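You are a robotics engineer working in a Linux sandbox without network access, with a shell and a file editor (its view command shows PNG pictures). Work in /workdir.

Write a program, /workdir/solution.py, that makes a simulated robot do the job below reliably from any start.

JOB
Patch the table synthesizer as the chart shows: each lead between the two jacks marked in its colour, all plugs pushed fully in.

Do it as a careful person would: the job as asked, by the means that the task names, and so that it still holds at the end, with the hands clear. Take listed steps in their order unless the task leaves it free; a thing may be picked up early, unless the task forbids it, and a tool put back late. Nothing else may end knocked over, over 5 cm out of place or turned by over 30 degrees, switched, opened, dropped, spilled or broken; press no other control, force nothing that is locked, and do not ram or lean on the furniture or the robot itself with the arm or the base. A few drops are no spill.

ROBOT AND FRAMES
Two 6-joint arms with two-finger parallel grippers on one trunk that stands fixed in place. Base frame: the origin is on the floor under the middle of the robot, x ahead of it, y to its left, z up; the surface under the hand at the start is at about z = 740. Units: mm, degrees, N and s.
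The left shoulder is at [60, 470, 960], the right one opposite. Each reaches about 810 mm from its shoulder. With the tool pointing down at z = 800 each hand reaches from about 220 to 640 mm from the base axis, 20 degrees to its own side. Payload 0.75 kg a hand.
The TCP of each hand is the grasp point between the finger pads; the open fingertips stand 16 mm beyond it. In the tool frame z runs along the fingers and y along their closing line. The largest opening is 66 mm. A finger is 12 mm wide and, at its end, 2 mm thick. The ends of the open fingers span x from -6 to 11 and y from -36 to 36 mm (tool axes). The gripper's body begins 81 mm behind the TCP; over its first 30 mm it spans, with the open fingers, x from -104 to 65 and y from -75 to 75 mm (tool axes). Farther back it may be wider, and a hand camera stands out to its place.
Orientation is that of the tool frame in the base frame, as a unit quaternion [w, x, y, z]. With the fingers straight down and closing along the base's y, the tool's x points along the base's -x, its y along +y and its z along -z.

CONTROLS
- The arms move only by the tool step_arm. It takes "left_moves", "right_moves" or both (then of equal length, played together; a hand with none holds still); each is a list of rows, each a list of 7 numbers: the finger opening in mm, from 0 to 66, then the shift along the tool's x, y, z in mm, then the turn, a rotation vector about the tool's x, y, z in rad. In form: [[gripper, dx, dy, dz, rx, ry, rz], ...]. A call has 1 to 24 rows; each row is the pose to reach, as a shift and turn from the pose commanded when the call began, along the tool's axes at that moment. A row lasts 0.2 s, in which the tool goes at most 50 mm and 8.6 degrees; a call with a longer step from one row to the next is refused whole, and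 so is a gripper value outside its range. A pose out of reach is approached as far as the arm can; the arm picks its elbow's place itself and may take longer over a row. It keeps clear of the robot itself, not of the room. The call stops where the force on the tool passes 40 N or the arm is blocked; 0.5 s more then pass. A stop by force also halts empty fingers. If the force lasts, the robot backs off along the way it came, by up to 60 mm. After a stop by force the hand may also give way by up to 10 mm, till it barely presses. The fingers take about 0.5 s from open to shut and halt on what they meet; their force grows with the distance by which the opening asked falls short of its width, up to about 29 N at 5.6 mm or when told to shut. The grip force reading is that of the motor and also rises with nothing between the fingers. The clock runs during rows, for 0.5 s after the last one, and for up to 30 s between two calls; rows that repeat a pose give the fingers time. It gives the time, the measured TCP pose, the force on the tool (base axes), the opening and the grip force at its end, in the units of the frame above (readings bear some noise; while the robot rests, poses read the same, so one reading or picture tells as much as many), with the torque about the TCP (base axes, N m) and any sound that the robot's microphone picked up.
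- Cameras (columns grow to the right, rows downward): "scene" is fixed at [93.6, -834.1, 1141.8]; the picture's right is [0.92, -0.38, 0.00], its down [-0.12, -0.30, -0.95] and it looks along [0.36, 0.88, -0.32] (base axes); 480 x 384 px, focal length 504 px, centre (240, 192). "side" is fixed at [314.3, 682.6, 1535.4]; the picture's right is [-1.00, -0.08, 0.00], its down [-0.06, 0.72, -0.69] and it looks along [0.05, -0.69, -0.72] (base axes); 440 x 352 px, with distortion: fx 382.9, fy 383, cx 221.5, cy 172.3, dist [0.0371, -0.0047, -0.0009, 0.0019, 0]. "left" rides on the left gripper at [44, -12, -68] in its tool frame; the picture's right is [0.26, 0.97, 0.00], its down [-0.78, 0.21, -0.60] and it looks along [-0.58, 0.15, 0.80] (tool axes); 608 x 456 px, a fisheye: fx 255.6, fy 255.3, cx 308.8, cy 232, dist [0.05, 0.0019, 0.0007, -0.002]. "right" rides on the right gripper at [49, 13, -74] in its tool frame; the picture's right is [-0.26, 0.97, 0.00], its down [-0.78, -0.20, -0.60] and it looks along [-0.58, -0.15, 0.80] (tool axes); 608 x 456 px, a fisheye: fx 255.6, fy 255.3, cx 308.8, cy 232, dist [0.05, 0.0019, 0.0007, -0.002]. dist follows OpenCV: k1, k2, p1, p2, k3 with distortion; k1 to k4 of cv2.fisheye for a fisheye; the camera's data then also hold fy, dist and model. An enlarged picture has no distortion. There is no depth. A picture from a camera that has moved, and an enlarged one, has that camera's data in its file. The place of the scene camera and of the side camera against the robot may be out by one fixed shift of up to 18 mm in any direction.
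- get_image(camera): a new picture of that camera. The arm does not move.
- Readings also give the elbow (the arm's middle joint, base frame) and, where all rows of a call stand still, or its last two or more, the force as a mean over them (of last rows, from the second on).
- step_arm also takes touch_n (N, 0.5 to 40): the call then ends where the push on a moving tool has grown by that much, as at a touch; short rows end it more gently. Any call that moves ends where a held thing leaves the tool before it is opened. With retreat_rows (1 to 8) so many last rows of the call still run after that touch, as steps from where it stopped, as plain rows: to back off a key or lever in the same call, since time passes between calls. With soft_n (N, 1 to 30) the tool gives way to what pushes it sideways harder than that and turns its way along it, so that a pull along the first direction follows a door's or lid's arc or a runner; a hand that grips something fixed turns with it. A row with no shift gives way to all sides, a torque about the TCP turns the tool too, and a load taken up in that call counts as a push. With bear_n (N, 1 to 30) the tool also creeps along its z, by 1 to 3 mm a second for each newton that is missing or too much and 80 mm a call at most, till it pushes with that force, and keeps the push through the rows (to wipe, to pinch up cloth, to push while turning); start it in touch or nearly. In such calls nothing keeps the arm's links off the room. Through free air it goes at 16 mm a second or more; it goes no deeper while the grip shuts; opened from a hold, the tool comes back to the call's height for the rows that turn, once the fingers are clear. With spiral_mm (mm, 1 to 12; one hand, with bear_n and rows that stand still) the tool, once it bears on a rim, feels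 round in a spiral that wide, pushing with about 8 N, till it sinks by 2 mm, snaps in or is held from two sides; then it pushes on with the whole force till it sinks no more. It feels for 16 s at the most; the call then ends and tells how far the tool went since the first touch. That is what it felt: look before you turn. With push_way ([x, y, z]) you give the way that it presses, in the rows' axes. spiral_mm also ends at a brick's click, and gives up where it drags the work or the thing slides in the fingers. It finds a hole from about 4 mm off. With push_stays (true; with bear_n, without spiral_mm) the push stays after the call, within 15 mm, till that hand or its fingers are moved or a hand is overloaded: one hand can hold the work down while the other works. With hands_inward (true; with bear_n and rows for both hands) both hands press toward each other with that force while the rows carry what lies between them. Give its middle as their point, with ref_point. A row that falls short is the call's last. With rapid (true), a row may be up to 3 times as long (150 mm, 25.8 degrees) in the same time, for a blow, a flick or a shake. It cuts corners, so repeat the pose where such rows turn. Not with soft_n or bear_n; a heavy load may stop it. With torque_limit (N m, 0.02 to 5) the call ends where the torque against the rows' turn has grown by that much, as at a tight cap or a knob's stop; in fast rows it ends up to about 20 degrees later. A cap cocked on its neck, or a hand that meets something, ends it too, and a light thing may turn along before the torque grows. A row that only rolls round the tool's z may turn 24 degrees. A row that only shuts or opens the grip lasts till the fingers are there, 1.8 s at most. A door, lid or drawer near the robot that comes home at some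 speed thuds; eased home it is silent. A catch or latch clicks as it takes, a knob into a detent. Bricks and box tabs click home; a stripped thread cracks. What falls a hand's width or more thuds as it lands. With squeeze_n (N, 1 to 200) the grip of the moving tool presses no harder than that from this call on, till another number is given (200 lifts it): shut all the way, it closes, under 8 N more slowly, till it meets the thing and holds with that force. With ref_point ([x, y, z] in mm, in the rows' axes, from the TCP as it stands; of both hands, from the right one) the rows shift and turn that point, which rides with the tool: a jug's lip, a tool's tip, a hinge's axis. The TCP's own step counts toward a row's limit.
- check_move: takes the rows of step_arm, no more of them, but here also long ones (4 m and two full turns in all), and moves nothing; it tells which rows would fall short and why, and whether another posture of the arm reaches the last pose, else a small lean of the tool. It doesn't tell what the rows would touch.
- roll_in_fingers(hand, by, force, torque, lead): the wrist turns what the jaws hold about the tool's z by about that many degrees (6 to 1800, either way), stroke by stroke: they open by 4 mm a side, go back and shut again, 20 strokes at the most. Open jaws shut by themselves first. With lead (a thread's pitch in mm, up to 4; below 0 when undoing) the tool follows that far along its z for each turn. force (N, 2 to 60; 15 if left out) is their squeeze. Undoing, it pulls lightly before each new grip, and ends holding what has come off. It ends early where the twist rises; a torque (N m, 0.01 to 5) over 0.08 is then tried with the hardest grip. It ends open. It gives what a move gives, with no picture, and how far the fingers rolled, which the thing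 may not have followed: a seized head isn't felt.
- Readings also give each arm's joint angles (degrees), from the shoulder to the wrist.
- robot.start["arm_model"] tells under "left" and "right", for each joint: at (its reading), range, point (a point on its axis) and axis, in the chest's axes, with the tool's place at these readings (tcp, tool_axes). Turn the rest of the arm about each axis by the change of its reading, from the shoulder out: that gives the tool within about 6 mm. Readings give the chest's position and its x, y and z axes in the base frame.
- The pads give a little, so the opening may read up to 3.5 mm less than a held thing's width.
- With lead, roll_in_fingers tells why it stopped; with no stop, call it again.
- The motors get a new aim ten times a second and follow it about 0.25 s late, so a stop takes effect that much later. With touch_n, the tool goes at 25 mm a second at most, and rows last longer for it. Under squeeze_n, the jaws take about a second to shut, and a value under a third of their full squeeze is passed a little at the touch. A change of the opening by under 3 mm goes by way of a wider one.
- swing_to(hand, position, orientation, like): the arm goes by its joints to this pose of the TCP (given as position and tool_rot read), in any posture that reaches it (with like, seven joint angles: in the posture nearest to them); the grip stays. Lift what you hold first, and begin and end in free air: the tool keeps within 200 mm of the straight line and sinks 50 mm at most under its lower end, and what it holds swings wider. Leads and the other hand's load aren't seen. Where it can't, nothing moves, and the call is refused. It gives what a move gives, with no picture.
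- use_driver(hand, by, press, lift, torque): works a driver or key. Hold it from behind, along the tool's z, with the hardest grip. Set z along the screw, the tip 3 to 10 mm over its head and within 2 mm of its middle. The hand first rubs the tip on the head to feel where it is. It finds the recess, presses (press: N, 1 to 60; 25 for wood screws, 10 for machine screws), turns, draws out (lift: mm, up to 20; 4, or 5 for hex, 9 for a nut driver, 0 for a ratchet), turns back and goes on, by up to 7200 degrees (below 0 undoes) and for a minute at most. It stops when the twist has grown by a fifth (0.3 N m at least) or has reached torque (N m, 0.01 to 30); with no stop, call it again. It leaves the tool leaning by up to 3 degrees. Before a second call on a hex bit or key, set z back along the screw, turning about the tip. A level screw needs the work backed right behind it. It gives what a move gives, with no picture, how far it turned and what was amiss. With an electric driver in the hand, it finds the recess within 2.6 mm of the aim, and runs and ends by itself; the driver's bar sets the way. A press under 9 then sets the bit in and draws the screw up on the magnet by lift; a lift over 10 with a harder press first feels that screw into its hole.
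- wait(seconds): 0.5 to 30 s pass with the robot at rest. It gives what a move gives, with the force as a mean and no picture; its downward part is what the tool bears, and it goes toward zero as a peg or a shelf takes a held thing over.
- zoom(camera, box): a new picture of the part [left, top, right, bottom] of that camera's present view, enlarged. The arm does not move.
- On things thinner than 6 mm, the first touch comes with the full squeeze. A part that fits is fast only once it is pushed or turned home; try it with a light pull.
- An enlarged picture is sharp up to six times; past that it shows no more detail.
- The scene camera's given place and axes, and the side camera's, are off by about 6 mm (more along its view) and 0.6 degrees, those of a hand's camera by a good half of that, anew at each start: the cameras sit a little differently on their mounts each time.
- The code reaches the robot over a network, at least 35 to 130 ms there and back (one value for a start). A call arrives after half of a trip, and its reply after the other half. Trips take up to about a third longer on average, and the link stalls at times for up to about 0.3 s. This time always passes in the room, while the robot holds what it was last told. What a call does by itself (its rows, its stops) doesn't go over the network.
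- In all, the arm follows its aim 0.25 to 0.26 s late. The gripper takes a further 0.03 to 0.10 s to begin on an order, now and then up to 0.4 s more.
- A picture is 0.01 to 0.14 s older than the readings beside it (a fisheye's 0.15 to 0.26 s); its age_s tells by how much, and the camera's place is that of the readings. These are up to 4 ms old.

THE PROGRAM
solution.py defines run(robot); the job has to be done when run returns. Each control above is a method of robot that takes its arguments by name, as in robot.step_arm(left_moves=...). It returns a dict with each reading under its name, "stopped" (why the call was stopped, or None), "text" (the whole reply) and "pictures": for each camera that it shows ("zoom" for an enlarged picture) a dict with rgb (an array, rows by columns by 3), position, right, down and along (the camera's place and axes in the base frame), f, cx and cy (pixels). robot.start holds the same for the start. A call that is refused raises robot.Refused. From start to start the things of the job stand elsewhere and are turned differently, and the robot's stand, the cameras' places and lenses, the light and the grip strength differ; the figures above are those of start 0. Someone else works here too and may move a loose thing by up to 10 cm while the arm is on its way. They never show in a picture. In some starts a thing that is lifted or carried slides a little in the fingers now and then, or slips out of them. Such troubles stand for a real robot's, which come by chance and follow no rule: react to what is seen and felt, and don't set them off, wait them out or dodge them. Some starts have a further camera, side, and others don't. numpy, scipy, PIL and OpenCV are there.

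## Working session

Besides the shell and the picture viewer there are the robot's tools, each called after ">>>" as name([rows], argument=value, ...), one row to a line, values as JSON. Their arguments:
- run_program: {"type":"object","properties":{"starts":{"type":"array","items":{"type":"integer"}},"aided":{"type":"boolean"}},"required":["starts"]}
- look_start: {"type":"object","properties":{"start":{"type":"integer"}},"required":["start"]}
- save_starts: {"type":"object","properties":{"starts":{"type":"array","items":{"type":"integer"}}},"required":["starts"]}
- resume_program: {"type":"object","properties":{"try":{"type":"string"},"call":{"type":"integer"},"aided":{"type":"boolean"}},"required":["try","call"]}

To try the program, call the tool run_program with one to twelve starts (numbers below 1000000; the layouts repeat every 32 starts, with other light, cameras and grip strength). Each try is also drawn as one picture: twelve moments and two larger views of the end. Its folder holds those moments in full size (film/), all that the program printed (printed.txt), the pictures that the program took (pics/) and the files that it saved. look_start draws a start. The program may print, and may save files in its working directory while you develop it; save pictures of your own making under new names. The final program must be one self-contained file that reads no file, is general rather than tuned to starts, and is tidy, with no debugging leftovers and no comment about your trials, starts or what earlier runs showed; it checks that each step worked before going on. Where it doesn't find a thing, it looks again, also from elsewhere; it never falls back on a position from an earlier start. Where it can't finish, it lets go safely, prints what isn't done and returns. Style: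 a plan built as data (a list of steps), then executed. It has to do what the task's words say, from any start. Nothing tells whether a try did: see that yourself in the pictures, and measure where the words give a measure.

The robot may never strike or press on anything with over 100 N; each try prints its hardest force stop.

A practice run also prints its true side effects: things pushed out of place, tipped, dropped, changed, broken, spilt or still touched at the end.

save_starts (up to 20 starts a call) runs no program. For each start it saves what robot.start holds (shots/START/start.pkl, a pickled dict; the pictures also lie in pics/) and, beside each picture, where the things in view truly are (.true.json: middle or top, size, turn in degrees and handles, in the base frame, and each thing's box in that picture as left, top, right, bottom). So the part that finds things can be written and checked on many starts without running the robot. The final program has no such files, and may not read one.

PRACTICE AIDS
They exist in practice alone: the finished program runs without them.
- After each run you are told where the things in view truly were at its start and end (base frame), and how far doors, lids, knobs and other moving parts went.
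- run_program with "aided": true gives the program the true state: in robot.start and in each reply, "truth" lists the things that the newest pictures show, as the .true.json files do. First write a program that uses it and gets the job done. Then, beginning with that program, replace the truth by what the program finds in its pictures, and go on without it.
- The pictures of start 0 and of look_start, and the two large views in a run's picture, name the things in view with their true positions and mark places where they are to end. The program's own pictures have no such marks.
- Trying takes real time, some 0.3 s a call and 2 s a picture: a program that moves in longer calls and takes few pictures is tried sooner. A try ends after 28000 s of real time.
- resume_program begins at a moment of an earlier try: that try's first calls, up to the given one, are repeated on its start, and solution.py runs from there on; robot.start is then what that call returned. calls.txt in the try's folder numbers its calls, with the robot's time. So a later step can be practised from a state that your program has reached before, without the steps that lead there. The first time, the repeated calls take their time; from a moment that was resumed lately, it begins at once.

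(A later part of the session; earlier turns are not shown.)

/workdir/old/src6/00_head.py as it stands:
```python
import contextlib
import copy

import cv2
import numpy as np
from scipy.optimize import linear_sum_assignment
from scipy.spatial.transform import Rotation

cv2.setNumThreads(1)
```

View /workdir/view/a.png

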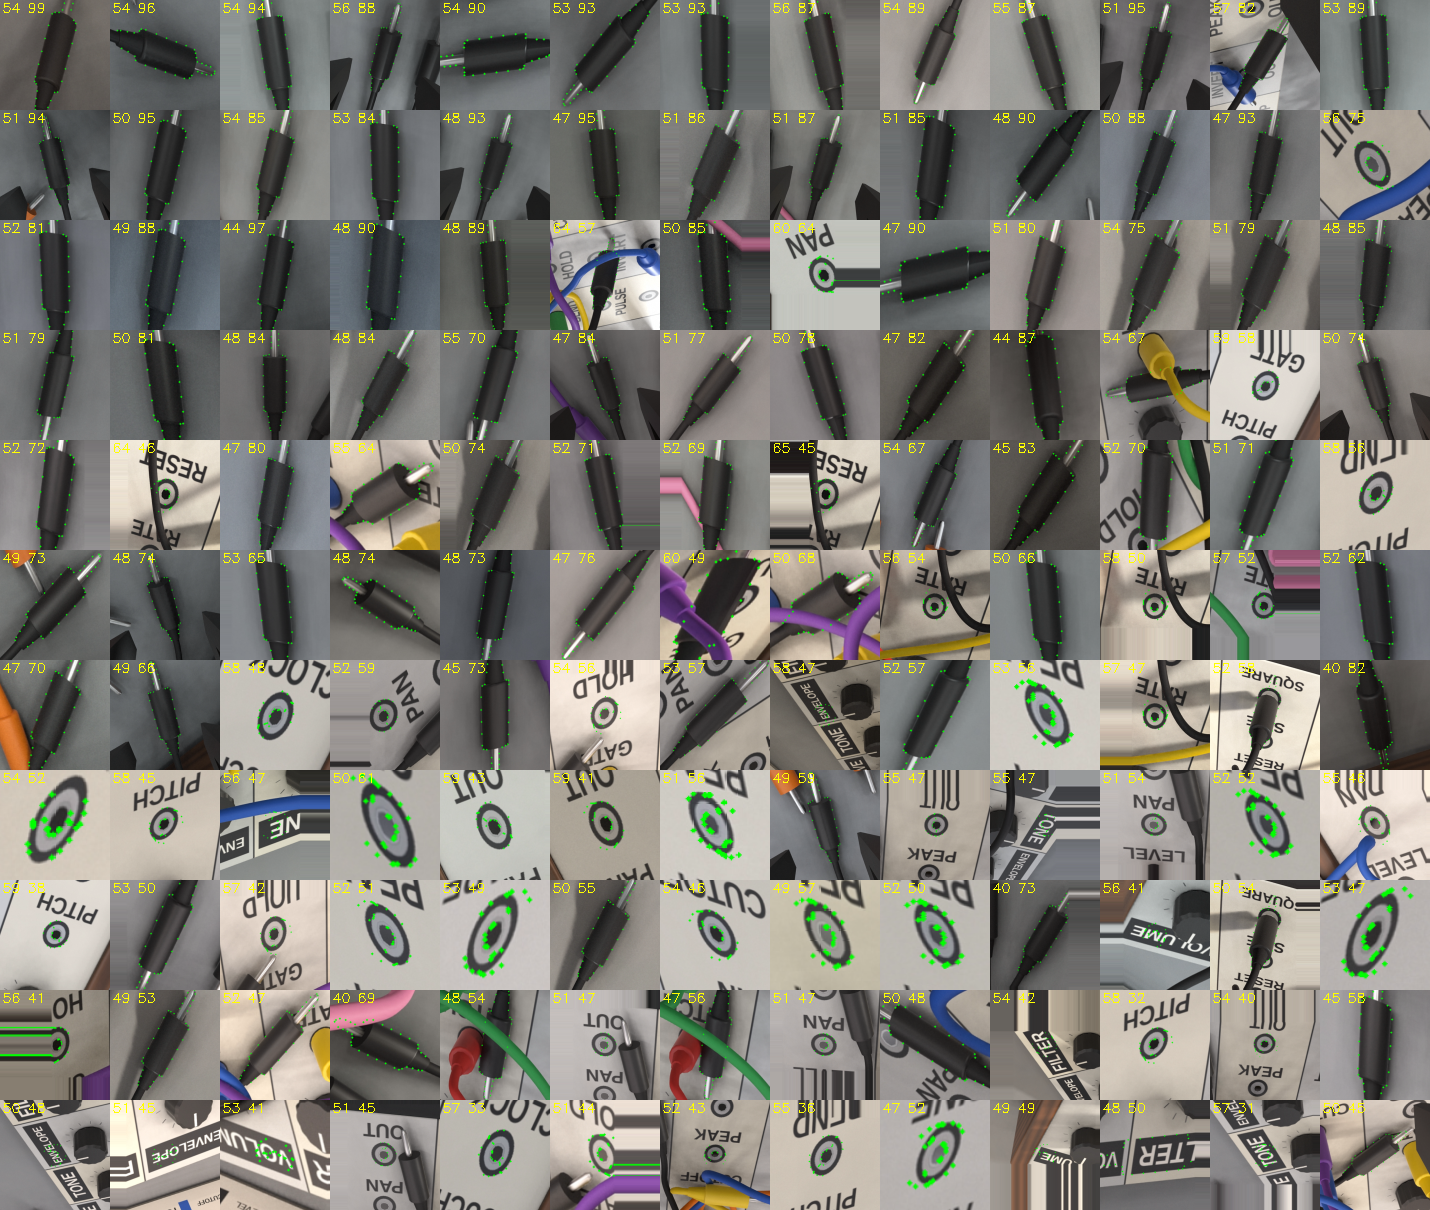

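```bash
cd /workdir; wc -l src/*; cat src/00_head.py src/10_geometry.py src/12_search.py src/15_outline.py src/20_panel.py
```

```text
   11 src/00_head.py
  152 src/10_geometry.py
   15 src/12_search.py
   47 src/15_outline.py
  132 src/20_panel.py
   38 src/25_gripper.py
  180 src/30_plug.py
   48 src/32_held.py
   65 src/35_chart.py
   78 src/40_arm.py
  178 src/50_hand.py
  141 src/60_bench.py
  523 src/70_job.py
   35 src/80_run.py
 1643 total
import contextlib
import copy
import itertools

import cv2
import numpy as np
from scipy.optimize import linear_sum_assignment
from scipy.spatial.transform import Rotation

cv2.setNumThreads(1)

# ---------------------------------------------------------------- geometry

UP = np.array([0.0, 0.0, 1.0])


def unit(v):
    v = np.asarray(v, float)
    return v / (np.linalg.norm(v, axis=-1, keepdims=True) + 1e-12)


def norm(v):
    return np.linalg.norm(v, axis=-1)


def skew(v):
    """Cross-product matrices of one vector or of many."""
    v = np.asarray(v, float)
    m = np.zeros(v.shape + (3,))
    m[..., 2, 1], m[..., 0, 2], m[..., 1, 0] = v[..., 0], v[..., 1], v[..., 2]
    return m - np.swapaxes(m, -1, -2)


def turn(vector):
    """The rotation matrix of a rotation vector."""
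    return cv2.Rodrigues(np.array(vector, float))[0]


def about_y(angle):
    c, s = np.cos(angle), np.sin(angle)
    return np.array([[c, 0, s], [0, 1, 0], [-s, 0, c]])


def about_z(angle):
    c, s = np.cos(angle), np.sin(angle)
    return np.array([[c, -s, 0], [s, c, 0], [0, 0, 1]])


def turn_vector(matrix):
    return Rotation.from_matrix(matrix).as_rotvec()


def angle_between(a, b):
    return np.degrees(np.arccos(np.clip(np.sum(unit(a) * unit(b), -1), -1, 1)))


def heading(degrees):
    return np.array([np.cos(np.radians(degrees)), np.sin(np.radians(degrees)), 0.0])


class Pose:
    """A rigid placement: axes (as columns) and origin."""

    def __init__(self, axes=np.eye(3), origin=(0, 0, 0)):
        self.R = np.array(axes, float)
        self.p = np.array(origin, float)

    def __matmul__(self, other):
        return Pose(self.R @ other.R, self.R @ other.p + self.p)

    def __call__(self, points):
        return np.asarray(points, float) @ self.R.T + self.p

    def inverse(self):
        return Pose(self.R.T, -self.R.T @ self.p)

    def shifted(self, by):
        return Pose(self.R, self.p + by)

    def nudged(self, twist):
        """Shifted by twist[:3] and turned about its own origin by twist[3:]."""
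        return Pose(turn(twist[3:]) @ self.R, self.p + twist[:3])

    def twist_to(self, other):
        return np.r_[other.p - self.p, turn_vector(other.R @ self.R.T)]


class View:
    """A picture, its lens and the pose of its camera."""

    def __init__(self, picture, pose=None):
        self.rgb = picture["rgb"]
        self.focal = np.array([picture["f"], picture.get("fy", picture["f"])])
        self.centre = np.array([picture["cx"], picture["cy"]]) - 0.5
        self.fisheye = picture.get("model") == "fisheye"
        self.dist = picture.get("dist", np.zeros(4))
        axes = np.column_stack([picture["right"], picture["down"], picture["along"]])
        self.told = Pose(Rotation.from_matrix(axes).as_matrix(), picture["position"])
        self.pose = pose or self.told

    def _bend(self, t):
        k, t2 = self.dist, t * t
        if self.fisheye:
            return 1 + t2 * (k[0] + t2 * (k[1] + t2 * (k[2] + t2 * k[3])))
        return 1 + t2 * (k[0] + t2 * k[1])

    def project(self, points):
        d = (np.asarray(points, float) - self.pose.p) @ self.pose.R
        r = np.hypot(d[..., 0], d[..., 1]) + 1e-9
        t = np.minimum(np.arctan2(r, d[..., 2]), 1.5)
        if not self.fisheye:
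            t = np.minimum(np.tan(t), 3)
        return self.centre + self.focal * d[..., :2] * (t * self._bend(t) / r)[..., None]

    def bearings(self, pixels):
        """Unit rays through these pixels, in the camera's axes."""
        n = (np.asarray(pixels, float) - self.centre) / self.focal
        t = r = norm(n)[..., None] + 1e-9
        for _ in range(6):
            t = r / self._bend(t)
        if not self.fisheye:
            t = np.arctan(t)
        return np.concatenate([n / r * np.sin(t), np.cos(t)], -1)

    def on_level(self, pixels, z):
        """Where the rays through these pixels meet the level z."""
        rays = self.bearings(pixels) @ self.pose.R.T
        return self.pose.p + rays * (z - self.pose.p[2]) / np.minimum(rays[..., 2:], -1e-3)

    def shows(self, pixels, margin=2):
        size = np.array(self.rgb.shape[1::-1])
        inside = np.all((pixels >= margin) & (pixels <= size - 1 - margin), -1)
        if self.fisheye:
            inside &= norm(pixels - self.centre) < 0.49 * size[0] - margin
        return inside


def sample(image, pixels):
    """The image's values at any array of pixel positions."""
    pixels = np.asarray(pixels, np.float32)
    flat = pixels.reshape(-1, pixels.shape[-2] if pixels.ndim > 1 else 1, 2)
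    out = cv2.remap(image, flat, None, cv2.INTER_LINEAR, borderMode=cv2.BORDER_REPLICATE)
    return out.reshape(pixels.shape[:-1] + image.shape[2:])


def level_grid(x_range, y_range, z, step):
    xs, ys = np.arange(*x_range, step), np.arange(*y_range, step)
    return np.stack(np.broadcast_arrays(xs[:, None], ys[None], float(z)), -1)


def peaks(score, floor, spacing):
    """Local maxima of a score map as (row, column) to a fraction of a cell, and their scores."""
    top = (score == cv2.dilate(score, np.ones((spacing, spacing)))) & (score > floor)
    top[[0, -1]] = top[:, [0, -1]] = False
    r, c = np.nonzero(top)

    def vertex(before, after):
        return 0.5 * (after - before) / np.maximum(2 * score[r, c] - before - after, 1e-6)

    return np.column_stack([r + vertex(score[r - 1, c], score[r + 1, c]),
                            c + vertex(score[r, c - 1], score[r, c + 1])]), score[r, c]


def scatter(mean, spread, count):
    return mean + spread * np.random.default_rng(1).normal(size=(count, len(mean)))


def evolve(score, guesses, tolerances, brood):
    """Breeds guesses toward the best score(guesses, tolerance) as the tolerance shrinks."""
    rng = np.random.default_rng(0)
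    for stage, tolerance in enumerate(tolerances):
        scores = score(guesses, tolerance)
        best = guesses[np.argsort(-scores)[:brood // (stage + 3)]]
        a, b, c = best[rng.integers(len(best), size=(3, brood))]
        guesses = np.r_[best, a + (b - c) * rng.uniform(0.1, 0.8, (brood, 1))]
    return best[:4].mean(0), scores.max()


def slopes_of(function, values, steps):
    """How the function's outputs change with each of the values."""
    base = function(values)
    return np.stack([(function(values + step) - base) / step.sum() for step in np.diag(steps)], -1)


def contrast(field, pairs, tolerance):
    """How much higher the field is so many mm inside each outline than outside it. NaN is unseen.

    An outline is made of pairs of pixels: a point on it and one that lies 1 mm outside.
    """
    points, outward = pairs[..., 0, :], (pairs[..., 1, :] - pairs[..., 0, :]) * tolerance
    return np.nan_to_num(sample(field, points - outward) - sample(field, points + outward), nan=0.2).mean(-1)


def find_edges(field, pairs, reach):
    """How far outward of each point (in pixels) the field drops most, and by how much."""
    shape, pairs = pairs.shape[:-2], pairs.reshape(-1, 2, 2)
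    outward = pairs[:, 1] - pairs[:, 0]
    step = np.maximum(0.5, norm(outward) * reach / 10)[:, None]
    places = np.arange(-15, 16)
    profile = sample(field, pairs[:, :1] + unit(outward)[:, None] * (step * places)[..., None])
    drop = np.nan_to_num(profile[:, :-6] + profile[:, 1:-5] + profile[:, 2:-4]
                         - profile[:, 4:-2] - profile[:, 5:-1] - profile[:, 6:]) / 3
    offsets, rows = step * places[3:-3], np.arange(len(pairs))
    nearness = np.exp(-0.7 * (offsets / (1 + reach * norm(outward)[:, None])) ** 2)
    best = 1 + np.argmax((drop * nearness)[:, 1:-1], 1)
    before, top, after = drop[rows, best - 1], drop[rows, best], drop[rows, best + 1]
    vertex = np.clip(0.5 * (after - before) / np.maximum(2 * top - before - after, 1e-4), -1, 1)
    return (offsets[rows, best] + vertex * step[:, 0]).reshape(shape), top.reshape(shape)


def fit_outline(outline, field, starts, spread, reaches):
    """From each start, fits values so that outline(values) lies on the field's edges."""
    information, values = np.diag(1 / np.square(spread)), starts
    for reach in reaches:
        pairs = outline(values)
        outward = pairs[..., 1, :] - pairs[..., 0, :]
        offsets, drops = find_edges(field, pairs, reach)
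        slopes = slopes_of(lambda v: np.sum(outline(v)[..., 0, :] * unit(outward), -1), values, np.multiply(spread, 1e-3))
        weights = np.clip(3 * drops - 0.4, 0, 1) / (0.5 + (norm(outward) * reach / 5) ** 2 + offsets ** 2)
        weighted = np.swapaxes(slopes * weights[..., None], -1, -2)
        pull = weighted @ offsets[..., None] + information @ (starts - values)[..., None]
        values = values + np.linalg.solve(information + weighted @ slopes, pull)[..., 0]
    return values


# ---------------------------------------------------------------- the synthesizer
# All work is done in the panel's frame: the origin is the middle of the jack field on the
# panel's face, x points to the knobs, y to the left and z up.

COLUMNS, ROWS = 6, 4
JACKS = np.array([[(1.5 - row) * 32, (2.5 - column) * 56, 0.0]
                  for column in range(COLUMNS) for row in range(ROWS)])
KNOBS = JACKS[::ROWS] + [39, 0, 0]
TABLE, FRONT, BACK, FLANK = -55.5, -71.0, 124.0, 180.0
# The case and its two cheeks, each by two opposite corners.
CASE = np.array([[[FRONT, -FLANK, -999], [BACK, FLANK, 0]]]
                + [[[FRONT - 3.5, y, -999], [BACK + 3.5, y + 12, 3]] for y in (-FLANK, FLANK - 12)])


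def ground_under(points):
    x, y = points[..., 0], points[..., 1]
    return np.where((x > FRONT) & (x < BACK) & (np.abs(y) < FLANK), 0, TABLE)


def outside(points, box):
    """How far each point lies outside a box given by two opposite corners."""
    beyond = np.maximum(box[0] - points, points - box[1])
    return norm(np.maximum(beyond, 0)) + np.minimum(beyond.max(-1), 0)


def ring_template(step, radii, shades, blur):
    n = int(radii[-1] / step)
    r = np.hypot(*np.mgrid[-4 * n - 1.5:4 * n + 2, -4 * n - 1.5:4 * n + 2]) * step / 4
    fine = np.float32(np.r_[shades, shades[-1]][np.searchsorted(radii, r)])
    return cv2.GaussianBlur(cv2.resize(fine, None, fx=0.25, fy=0.25, interpolation=cv2.INTER_AREA), (0, 0), blur / step)


def find_rings(view, margin, step):
    """Bearings and match scores of all that looks like a jack's printed ring near the panel."""
    grid = level_grid((-57 - margin, 57 + margin), (-149 - margin, 149 + margin), 0, step)
    grey = cv2.cvtColor(view.rgb, cv2.COLOR_RGB2GRAY).astype(np.float32)
    pixels = view.project(grid)
    flat = sample(cv2.GaussianBlur(grey, (0, 0), 0.7), pixels)
    flat[::2, ::2] += 4  # keeps blank areas from matching by chance
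    template = ring_template(step, (2, 3.9, 6.3, 8), (0.5, 0.7, 0, 1), 0.5)
    score = cv2.matchTemplate(flat, template, cv2.TM_CCOEFF_NORMED)
    cells, scores = peaks(score, 0.55, int(9 / step))
    points = grid[0, 0] + np.c_[(cells + len(template) // 2) * step, np.zeros(len(cells))]
    whole = view.shows(view.project(points[:, None] + [7 * heading(a) for a in range(0, 360, 60)])).all(1)
    return unit(view.pose.inverse()(points[whole])), scores[whole]


def bearing_model(camera, points):
    """Bearings of the points from the camera, and how they change as the camera is nudged."""
    offsets = points - camera.p
    rays = unit(offsets)
    across = (np.eye(3) - rays[:, :, None] * rays[:, None]) / norm(offsets)[:, None, None]
    return rays @ camera.R, camera.R.T @ np.concatenate([-across, skew(rays)], 2)


def fit_camera(camera, guess, information, points, bearings, noise, rounds):
    """The camera pose that best explains the bearings, its covariance and its squared misfit."""
    for _ in range(rounds):
        expected, slopes = bearing_model(camera, points)
        misfit = (bearings - expected) / noise
        weights = 1 / (1 + norm(misfit) ** 2 / 9)
        rows = slopes.reshape(-1, 6) / noise
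        weighted = rows.T * np.repeat(weights, 3)
        covariance = np.linalg.inv(information + weighted @ rows)
        camera = camera.nudged(covariance @ (weighted @ misfit.ravel() + information @ camera.twist_to(guess)))
    off = camera.twist_to(guess)
    misfit = norm(bearings - bearing_model(camera, points)[0]) / noise
    return camera, covariance, off @ information @ off + np.sum(np.minimum(misfit ** 2, 25))


def match_lattice(points, bearings, scores, guess, covariance, noise=0.004):
    """Pairs seen marks with lattice points, growing from single pairs outward.

    Gives the best camera pose, its pairs (point, mark) and its lead over the next best reading.
    """
    information = np.linalg.inv(covariance)

    def gates(camera, spread):
        expected, slopes = bearing_model(camera, points)
        spreads = slopes @ spread @ np.swapaxes(slopes, 1, 2) + noise ** 2 * np.eye(3)
        offs = bearings[None] - expected[:, None]
        spreads = spreads + 0.01 * expected[:, :, None] * expected[:, None]
        return np.sum(offs @ np.linalg.inv(spreads) * offs, -1), np.log(np.linalg.det(spreads))

    first = gates(guess, covariance)[0]
    readings, tried = [(0.0, guess, [])], set()
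    for mark in np.argsort(-scores * (first.min(0) < 20))[:3]:
        for point in np.nonzero(first[:, mark] < 20)[0]:
            if (point, mark) in tried:
                continue
            pairs, camera = [(point, mark)], guess
            while True:
                used, marks = np.transpose(pairs)
                camera, spread, misfit = fit_camera(camera, guess, information, points[used], bearings[marks],
                                                    noise * (4 if len(pairs) == 1 else 1), 4 if len(pairs) < 4 else 2)
                distance, size = gates(camera, spread)
                distance[used] = distance[:, marks] = np.inf
                cost = np.where(distance < 16, distance + size[:, None] - 15 * scores, np.inf)
                if not np.isfinite(cost.min()):
                    break
                pairs.append(np.unravel_index(np.argmin(cost), cost.shape))
            tried.update(pairs)
            readings.append((np.sum(24 * scores[marks] - 8) - misfit, camera, pairs))
    readings.sort(key=lambda reading: -reading[0])
    worth, camera, pairs = readings[0]
    rivals = [other[0] for other in readings[1:] if len(set(other[2]) & set(pairs)) <= len(pairs) // 2]
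    return camera, pairs, worth - max(rivals + [0])


def identify_jacks(view, covariance, jacks):
    """The camera's rough pose, those of these jacks that it sees, and their bearings; None where that is unclear."""
    view = copy.copy(view)
    doubt = np.sqrt(covariance[0, 0] + covariance[1, 1] + view.pose.p[2] ** 2 * (covariance[3, 3] + covariance[4, 4]))
    bearings, scores = find_rings(view, min(10 + 3 * doubt, 220), 0.8)
    needed = 1 if doubt < 4 else 3 if doubt < 30 else 6
    if len(scores) < needed:
        return None
    view.pose, pairs, lead = match_lattice(jacks if doubt < 30 else JACKS, bearings, scores, view.pose, covariance)
    if len(pairs) < needed or lead < 5:
        return None
    bearings, scores = find_rings(view, 60, 0.5)
    spots = view.on_level(view.project(view.pose(bearings)), 0)[:, None]
    strays = (scores > 0.75) & (norm(spots - JACKS).min(1) > 4)
    neighbours = np.concatenate([JACKS + sign * (JACKS[0] - JACKS[jack]) for jack in (1, ROWS) for sign in (1, -1)])
    miscounted = np.any(norm(spots[strays] - neighbours) < 3)
    scores = scores * (norm(spots - jacks).min(1) < 2.5)
    good = scores > np.clip(np.sort(np.r_[0, 0, 0, 0, scores])[-4] - 0.01, 0, 0.7)
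    if miscounted or good.sum() < max(min(needed, 2), strays.sum()):
        return None
    return view.pose, jacks[norm(spots - jacks).argmin(1)[good]], bearings[good]
```

```bash
cd /workdir; cat src/25_gripper.py src/30_plug.py src/32_held.py src/35_chart.py
```

```text
# ---------------------------------------------------------------- the gripper's shape (tool axes)

GRIP = np.array([3.0, 0.0, 11.0])  # where the axis of a held plug passes between the pads
HINGE = np.array([8.3, 0.0, 11.0])  # the point about which a lightly held plug turns when its tail is pushed up
# The edges of a fingertip that the hand's camera sees; y counts from the pad outward.
FINGER_EDGES = np.array([[[12.8, 14.6, -9], [8.3, 2, 16]], [[8, 0, 16], [-1.55, 0, 16]],
                         [[-1.55, 0, 16], [-10.8, 2.5, -9]]])
# A finger as tapered blocks, each given by its two end faces: z, the range of x, the range of y.
FINGER = [[(16, -1.55, 8.2, 0, 2), (-35, -20.5, 18, 5.1, 27.5)],
          [(-35, -21, 24, 5.1, 30), (-72, -31, 30, 6, 34)]]
# The rest of the hand as balls (x, y, z, radius): its rail, its bracket and its wrist.
HOUSING = np.array([(x, y, -91, 10) for x in (-22, 0, 22) for y in range(-68, 69, 17)]
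                   + [(x, y, -100, 14) for x in (-50, -75, -98) for y in (-18, 18)] + [(0, 0, -150, 50), (0, 0, -220, 55)])


def corners(block):
    return np.array([(x, y, face[0]) for face in block for x in face[1:3] for y in face[3:]], float)


def finger_mask(view, tool, gap, sides=(1, -1)):
    """The pixels that the fingers cover."""
    mask = np.zeros(view.rgb.shape[:2], np.uint8)
    for side in sides:
        for block in FINGER:
            points = tool((corners(block) + [0, gap / 2, 0]) * [1, side, 1])
            pixels = view.project(np.linspace(points[:, None], points[None], 5).reshape(-1, 3))
            cv2.fillConvexPoly(mask, cv2.convexHull(np.int32(pixels)), 1)
    return cv2.dilate(mask, np.ones((3, 3)), iterations=int(view.focal[0] / 120)) > 0


def hand_balls(gap, mount):
    """The whole hand as balls (x, y, z, radius); those of the fingers are mere points."""
    faces = np.r_[np.linspace(*FINGER[0], 8), np.linspace(*FINGER[1], 4)[1:]]
    fingers = [(x, side * (y + gap / 2), face[0], 0) for face in faces for x in np.linspace(*face[1:3], 3)
               for y in face[3:] for side in (1, -1)]
    return np.r_[fingers, HOUSING, [(*mount([0, 0, -7]), 16)]]


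# ---------------------------------------------------------------- the plugs

# For each colour: the range of its hue in degrees, and the saturations at which it begins and is full.
PALETTE = {"red": (-8, 9, 0.15, 0.5), "orange": (16, 34, 0.35, 0.62), "yellow": (43, 75, 0.1, 0.4),
           "green": (105, 160, 0.12, 0.42), "blue": (200, 238, 0.2, 0.52), "purple": (255, 295, 0.1, 0.38),
           "pink": (305, 345, 0.05, 0.2)}
COLOURS = [*PALETTE, "black"]
BODY, RADIUS, PIN, TAIL = 13.0, 6.0, 27.0, 23.0  # from the body's middle to its ends, side, tip and tail


def balanced_hsv(rgb):
    """Hue, saturation and value after the picture's greys have been made neutral."""
    some = rgb[::4, ::4].reshape(-1, 3).astype(np.float32) + 1
    greys = some[(some.max(1) > 70) & (some.max(1) < 250) & (some.min(1) > 0.7 * some.max(1))]
    cast = np.median(greys / greys.mean(1, keepdims=True), 0) if len(greys) > 300 else 1
    cast = 1 + (cast - 1) * np.clip((250.0 - rgb.max(2, keepdims=True)) / 40, 0, 1)  # glare has no cast
    return cv2.cvtColor(cv2.GaussianBlur(np.float32(rgb / cast / 255), (0, 0), 0.7), cv2.COLOR_RGB2HSV)


def colour_fields(view, hidden, colours=COLOURS, darkness=0.4):
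    """For each colour, how much each pixel looks like a lead of it, from 0 to 1. NaN is unseen.

    A black lead is taken to be darker than its backdrop by at least the part `darkness`.
    """
    def square(pixels):
        return np.ones((int(pixels) // 2 * 2 + 3,) * 2)

    hue, saturation, value = np.moveaxis(balanced_hsv(view.rgb), -1, 0)
    chroma, scale, fields = saturation * value, view.focal[0] / (view.pose.p[2] - TABLE), {}
    for colour in colours:
        if colour == "black":
            backdrop = np.where(hidden | (chroma > 0.2), np.median(value[~hidden]), value)
            backdrop = cv2.morphologyEx(backdrop, cv2.MORPH_OPEN, square(4 * scale))
            backdrop = cv2.morphologyEx(backdrop, cv2.MORPH_CLOSE, square(32 * scale))
            dark = np.maximum(1 - value / (backdrop + 1e-3), 0) * np.clip((0.05 + 0.25 * value - chroma) / 0.03, 0, 1) * ~hidden
            dark = cv2.morphologyEx(cv2.morphologyEx(dark, cv2.MORPH_OPEN, square(scale)), cv2.MORPH_CLOSE, square(4 * scale))
            darkest = cv2.dilate(cv2.blur(dark, square(4 * scale).shape), square(14 * scale))
            field = np.clip((dark / np.clip(darkest, darkness, 0.7) - 0.55) / 0.25, 0, 1)
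        else:
            low, high, faint, full = PALETTE[colour]
            off = np.abs((hue - (low + high) / 2 + 180) % 360 - 180) - (high - low) / 2
            field = np.clip(1 - off / 6, 0, 1) * np.clip((np.minimum(saturation, chroma / 0.12) - faint) / (full - faint), 0, 1)
            strongest = cv2.dilate(chroma * (field > 0.5), square(view.focal[0] / 60))
            field = np.minimum(1.5 * field, 1) * np.clip(chroma / np.maximum(0.75 * strongest, 0.05), 0, 1)
            sheen = (value > 0.88) & (off < 20) & (saturation > 0.03)
            field = np.where(sheen, cv2.morphologyEx(field, cv2.MORPH_CLOSE, square(9 * scale)), field)
        fields[colour] = np.where(hidden, np.float32("nan"), field)
    return fields


def crossings(fields):
    """The pairs of colours (lower, upper) of leads that lie across each other: the upper cuts the lower in pieces."""
    shadows = cv2.dilate(np.uint8(np.any([fields[colour] > 0.5 for colour in PALETTE], 0)), np.ones((17, 17)))
    pieces = {}
    for colour, field in fields.items():
        labels = cv2.connectedComponents(cv2.erode(np.uint8(field > 0.8), np.ones((2, 2))))[1]
        areas = np.bincount(labels.ravel(), 1 - 1.3 * (colour == "black") * shadows.ravel())
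        pieces[colour] = labels * (areas[labels] > 60)
    halos = {colour: cv2.dilate(np.uint8(labels > 0), np.ones((9, 9))) for colour, labels in pieces.items()}
    cuts = {(a, b): len(np.unique(pieces[a][halos[b] * pieces[a] > 0])) for a in fields for b in fields}
    return {(a, b) for a, b in cuts if cuts[a, b] > cuts[b, a]}


def turned_outline(view, middle, axis, sides, rims):
    """The outline of a turned part, as pairs of pixels: a point on it and one 1 mm outside.

    Sides are (place along the axis, radius); rims also tell which way they face and at what angles to sample.
    """
    middle, axis = middle[..., None, :], unit(axis)[..., None, :]
    sight = middle - view.pose.p
    side = unit(np.cross(axis, sight))
    across, forward = np.cross(side, axis), np.cross(unit(sight), side)
    along, radii = np.transpose(sides)[..., None]
    points = [middle + axis * along + side * radii * sign for sign in (1, -1)]
    normals = [side * sign + 0 * along for sign in (1, -1)]
    for place, radius, facing, degrees in rims:
        cos, sin = np.cos(np.radians(degrees))[:, None], np.sin(np.radians(degrees))[:, None]
        slant = np.sum(unit(sight + axis * place) * axis, -1, keepdims=True)
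        points.append(middle + axis * place + radius * (side * cos - across * sin * facing * np.sign(slant)))
        normals.append(unit(side * cos * np.abs(slant) + forward * sin * facing))
    points, normals = np.concatenate(points, -2), np.concatenate(normals, -2)
    return view.project(np.stack([points, points + normals], -2))


def coloured_outline(view, middle, axis):
    sides = [(a, RADIUS) for a in np.linspace(-11, 11, 7)] + [(-16, 3.6), (-19, 3.15), (-22, 2.75), (-26, 2), (-29, 2)]
    rims = [(BODY, RADIUS, 1, (20, 32, 45, 58, 122, 135, 148, 160)), (-12.3, RADIUS, -1, (20, 30, 40, 140, 150, 160))]
    return turned_outline(view, middle, axis, sides, rims)


def fine_outline(view, middle, axis):
    """The outline of a plug so near that its pin and the steps of its body show."""
    sides = ([(a, 1.75) for a in np.linspace(17, 24.5, 7)] + [(26, 1.3)] + [(a, RADIUS) for a in np.linspace(-11, 12, 10)]
             + [(a, 5.82 + 0.14 * a) for a in np.linspace(-22, -16, 5)])
    rims = [(PIN, 0.9, 1, (50, 75, 105, 130)), (BODY, RADIUS, 1, (20, 30, 40, 50, 60, 120, 130, 140, 150, 160)),
            (-12.3, RADIUS, -1, (15, 25, 35, 45, 135, 145, 155, 165)), (-TAIL, 2.6, -1, (25, 155))]
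    return turned_outline(view, middle, axis, sides, rims)


class Plug:
    """A plug's place: the middle of its body and the direction of its pin."""

    def __init__(self, middle, axis, support=0.0):
        self.middle, self.axis, self.support = np.array(middle, float), unit(axis), support

    def at(self, along):
        return self.middle + np.multiply.outer(along, self.axis)


def standing_in(view, field, jack, heights):
    """How well the field shows a plug standing in this jack, for each of these heights above home."""
    middles = JACKS[jack] + np.outer(heights + BODY, UP)
    return contrast(np.nan_to_num(field), coloured_outline(view, middles, 0 * middles - UP), 0.5)


def height_of(middles, axes):
    """How far the lowest points of plugs lie above the table or the panel."""
    ends = middles[..., None, :] + np.array([[-BODY], [BODY], [PIN]]) * axes[..., None, :]
    radii = np.array([RADIUS, RADIUS, 1]) * np.hypot(axes[..., :1], axes[..., 1:2])
    return np.min(ends[..., 2] - radii - ground_under(ends), -1)


def unrest(middles, axes):
    """How unlikely it is that plugs rest like this: sunk in, afloat or with the pin raised."""
    return 0.06 * np.tanh(np.abs(height_of(middles, axes)) / 20) + 0.2 * np.maximum(axes[..., 2], 0) ** 2


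def plug_of(values):
    """The middle and the axis of plugs given as x, y, z, bearing and dip."""
    bearing, dip = values[..., 3], values[..., 4]
    return values[..., :3], np.stack([np.cos(bearing) * np.cos(dip), np.sin(bearing) * np.cos(dip), -np.sin(dip)], -1)


def spot_plugs(view, field, plausible):
    """The thick spots of the field at plausible places, the likeliest first: score, place and guesses at a plug."""
    thickness = cv2.distanceTransform(np.uint8(np.nan_to_num(field) > 0.5), cv2.DIST_L2, 5)
    cells, radii = peaks(cv2.GaussianBlur(thickness, (0, 0), 1), 1.8, 7)
    spots = view.on_level(cells[:, ::-1], RADIUS)
    spots = np.where(ground_under(spots)[:, None] < 0, view.on_level(cells[:, ::-1], TABLE + RADIUS), spots)
    sizes = (radii + 0.5) * norm(spots - view.pose.p) / view.focal[0]
    dips, bearings, along = np.meshgrid((0, 0.4, 0.8, 1.2), np.arange(24) * np.pi / 12, (-7, 0, 7), indexing="ij")
    found = []
    for index in np.argsort(np.abs(sizes - 6.5)):
        spot, sight = spots[index], spots[index] - view.pose.p
        if not (3.8 < sizes[index] < 15 and plausible(spot)) or any(norm(spot - other[1]) < 8 for other in found):
            continue
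        guesses = np.stack(np.broadcast_arrays(*spot, bearings, dips), -1)
        guesses[..., :3] += along[..., None] * plug_of(guesses)[1] + 18 * dips[..., None] * sight / sight[2]
        guesses = guesses.reshape(4, 72, 5)
        scores = contrast(field, coloured_outline(view, *plug_of(guesses)), 2.5)
        ahead = np.cos(guesses[..., 3] - guesses[0, np.argmax(scores.max(0)), 3]) > 0
        best = [guesses[range(4), np.argmax(scores + 9 * half, 1)] for half in (ahead, ~ahead)]
        found.append((scores.max(), spot, np.concatenate(best)))
        if len(found) == 25:
            break
    return sorted((find for find in found if find[0] > 0.38), key=lambda find: -find[0])


def find_plugs(view, field, plausible):
    """The loose plugs that the field of an enlarged picture shows, the surest first."""
    def outline(values):
        return coloured_outline(view, *plug_of(values))

    starts = [guesses for _, _, guesses in spot_plugs(view, field, plausible)[:5]]
    if not starts:
        return []
    values = fit_outline(outline, field, np.concatenate(starts), [20, 20, 20, 0.4, 0.25], (5, 4, 3, 2, 1.5, 1, 0.7, 0.5))
    supports = contrast(field, outline(values), 0.35) - unrest(*plug_of(values))
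    plugs = []
    for index in np.argsort(-supports):
        middle, axis = plug_of(values[index])
        sight, height = middle - view.pose.p, height_of(middle, axis)
        if norm(sight) > 170 and abs(height) < 0.06 * -sight[2]:  # from afar the ground tells the distance better
            middle = middle - sight * height / sight[2]
        apart = [norm(np.cross(plug.at([-8, 0, 8]) - middle, unit(sight))).min() > 8 for plug in plugs]
        if supports[index] > 0.4 and all(apart):
            plugs.append(Plug(middle, axis, supports[index]))
    return plugs


def sharpness(view, pairs, tolerance):
    """How clearly the picture has an edge within so many mm of each outline, from 0 to 1."""
    points, outward = pairs[..., 0, :], (pairs[..., 1, :] - pairs[..., 0, :]) * tolerance
    image = cv2.GaussianBlur(np.sqrt(np.float32(view.rgb) / 255), (0, 0), 0.7 * np.median(norm(outward[0])))
    change = norm(sample(image, points + outward) - sample(image, points - outward))
    return np.mean(change / (change + 0.1), -1)


def plug_by_edges(view, field, guesses):
    """The loose plug, near one of these, that suits the picture's edges best; None unless the field fills it."""
    def score(values, tolerance):
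        return sharpness(view, fine_outline(view, *plug_of(values)), tolerance) - unrest(*plug_of(values))

    means = [[*plug.middle, np.arctan2(plug.axis[1], plug.axis[0]), -np.arcsin(plug.axis[2])] for plug in guesses]
    starts = np.concatenate([scatter(mean, np.array([3, 3, 5, 0.15, 0.3]), 2000) for mean in means])
    values, support = evolve(score, starts, np.geomspace(1.2, 0.15, 13), 600)
    plug = Plug(*plug_of(values), support)
    inside = sample(field, view.project(plug.at(np.linspace(-10, 10, 60)) + scatter(np.zeros(3), 2.5, 60)))
    return plug if np.nan_to_num(inside, nan=0.5).mean() > 0.5 else None


def slant_of(held):
    return np.degrees(np.arctan2(held.axis[0], held.axis[2]))


def find_held_plug(view, mount, expected, doubt):
    """The plug between the fingers, in tool axes, if it lies within about `doubt` degrees of the one expected."""
    view = copy.copy(view)
    view.pose = mount
    slant = np.radians(slant_of(expected))
    off, _, along = (expected.middle - HINGE) @ about_y(slant)
    mean = np.array([along, off, 0, slant, 0])
    spread = np.array([min(0.3 * doubt, 5), min(0.2 * doubt, 2), 0.4, np.radians(doubt), 0.02])

    def unpack(values):
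        along, off, aside, angle, wobble = np.moveaxis(values, -1, 0)
        sin, cos = np.sin(angle), np.cos(angle)
        middle = HINGE + np.stack([along * sin + off * cos, aside, along * cos - off * sin], -1)
        return middle, np.stack([sin, wobble, cos], -1)

    def score(guesses, tolerance):
        oddness = norm((guesses - mean) / spread) ** 2
        return sharpness(view, fine_outline(view, *unpack(guesses)), tolerance) - 0.002 * oddness

    values, support = evolve(score, scatter(mean, spread, 3000), np.geomspace(0.6, 0.1, 11), 500)
    return Plug(*unpack(values), support)


# ---------------------------------------------------------------- the chart
# It is an enlarged drawing of the panel and leans on a stand behind the synthesizer.

CHART_MARKS = 1.16 * np.r_[JACKS, KNOBS]
CHART_STAND = Pose(turn([0, -np.pi / 3, 0]), [315, 0, 51])
CHART_BOX = np.array([[-125, -220, -120], [170, 220, 4]])
# Each ink's red, green and blue as parts of the paper's.
INKS = {"red": (0.85, 0.27, 0.26), "orange": (1.1, 0.59, 0.2), "yellow": (1.06, 0.92, 0.16), "green": (0.26, 0.7, 0.37),
        "blue": (0.24, 0.42, 0.88), "purple": (0.54, 0.33, 0.8), "pink": (1.08, 0.68, 0.9), "black": (0.23, 0.22, 0.24)}


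def find_discs(view, stand):
    """Bearings and roundness of all marks that would be round on a chart standing about there."""
    grid = stand(level_grid((-220, 220), (-360, 360), 0, 1))
    ink = cv2.GaussianBlur(sample(view.rgb.min(2), view.project(grid)), (0, 0), 0.6)
    paper = cv2.dilate(ink, np.ones((27, 27)))
    discs = np.zeros((0, 3))
    for level in (0.6, 0.75):
        for outline in cv2.findContours(np.uint8(ink < level * paper), cv2.RETR_LIST, cv2.CHAIN_APPROX_NONE)[0]:
            area = -cv2.contourArea(outline, True)
            middle, reach = cv2.minEnclosingCircle(outline)
            if max(80, 0.65 * np.pi * reach ** 2) < area < 500 and np.all(norm(discs[:, :2] - middle) > 9):
                discs = np.r_[discs, [[*outline[:, 0].mean(0), area / (np.pi * reach ** 2)]]]
    return unit(view.pose.inverse()(stand((discs - [360, 220, 0])[:, [1, 0, 2]] * [1, 1, 0]))), discs[:, 2]


def locate_chart(view, stand):
    """The pose of the chart if it is found near this one."""
    bearings, roundness = find_discs(view, stand)
    if len(bearings) < 12:
        return None
    guess = stand.inverse() @ view.pose
    spread = np.array([60, 80, 4, 0.01, 0.03, 0.25])
    slopes = spread * slopes_of(lambda twist: guess.twist_to(stand.nudged(twist).inverse() @ view.pose),
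                                np.zeros(6), spread * 1e-3)
    camera, pairs, lead = match_lattice(CHART_MARKS, bearings, roundness, guess,
                                        slopes @ slopes.T + np.diag(np.repeat([25, 0.04], 3) ** 2))
    return view.pose @ camera.inverse() if len(pairs) >= 14 and lead > 10 else None


def ink_misfits(view, chart, hidden):
    """For each jack, how unlike each colour its mark is, and last how unlike an empty ring. NaN is unseen."""
    def shades(radius):
        circle = np.array([radius * heading(a) for a in range(0, 360, 20)])
        return np.median(sample(view.rgb, view.project(chart(CHART_MARKS[:len(JACKS), None] + circle))), 1) / 255

    middle, paper = shades(3), np.maximum(shades(11), shades(13))
    rim = np.min([shades(radius).mean(1) for radius in (5, 6, 7)], 0)
    glare = np.where(paper.min(1, keepdims=True) > 0.96, np.linspace(1, 2.6, 12), np.linspace(0.9, 1.25, 12))
    expected = np.minimum(paper[:, None, None] * glare[:, None, :, None] * np.array(list(INKS.values()))[:, None], 1)
    ringed = np.clip(1.5 * (middle.mean(1) - rim) / paper.mean(1) - 0.06, 0, 0.3)
    misfits = np.c_[norm(expected - middle[:, None, None]).min(2) / paper.mean(1, keepdims=True) + ringed[:, None], 0.6 - 2 * ringed]
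    pixels = view.project(chart(CHART_MARKS[:len(JACKS)]))
    return np.where((view.shows(pixels, 10) & (sample(np.uint8(hidden), pixels) == 0))[:, None], misfits, np.nan)


def patches_from(misfits):
    """The two jacks of each colour that suit these misfits best; None unless the reading is clear."""
    kinds = np.minimum(np.arange(len(JACKS)) // 2, len(INKS))
    jacks, slots = linear_sum_assignment(misfits[:, kinds])
    if np.any(misfits[jacks, kinds[slots]] > np.minimum(misfits.min(1) + 0.05, 0.4)):
        return None
    return {colour: tuple(jacks[kinds[slots] == kind]) for kind, colour in enumerate(INKS)}
```

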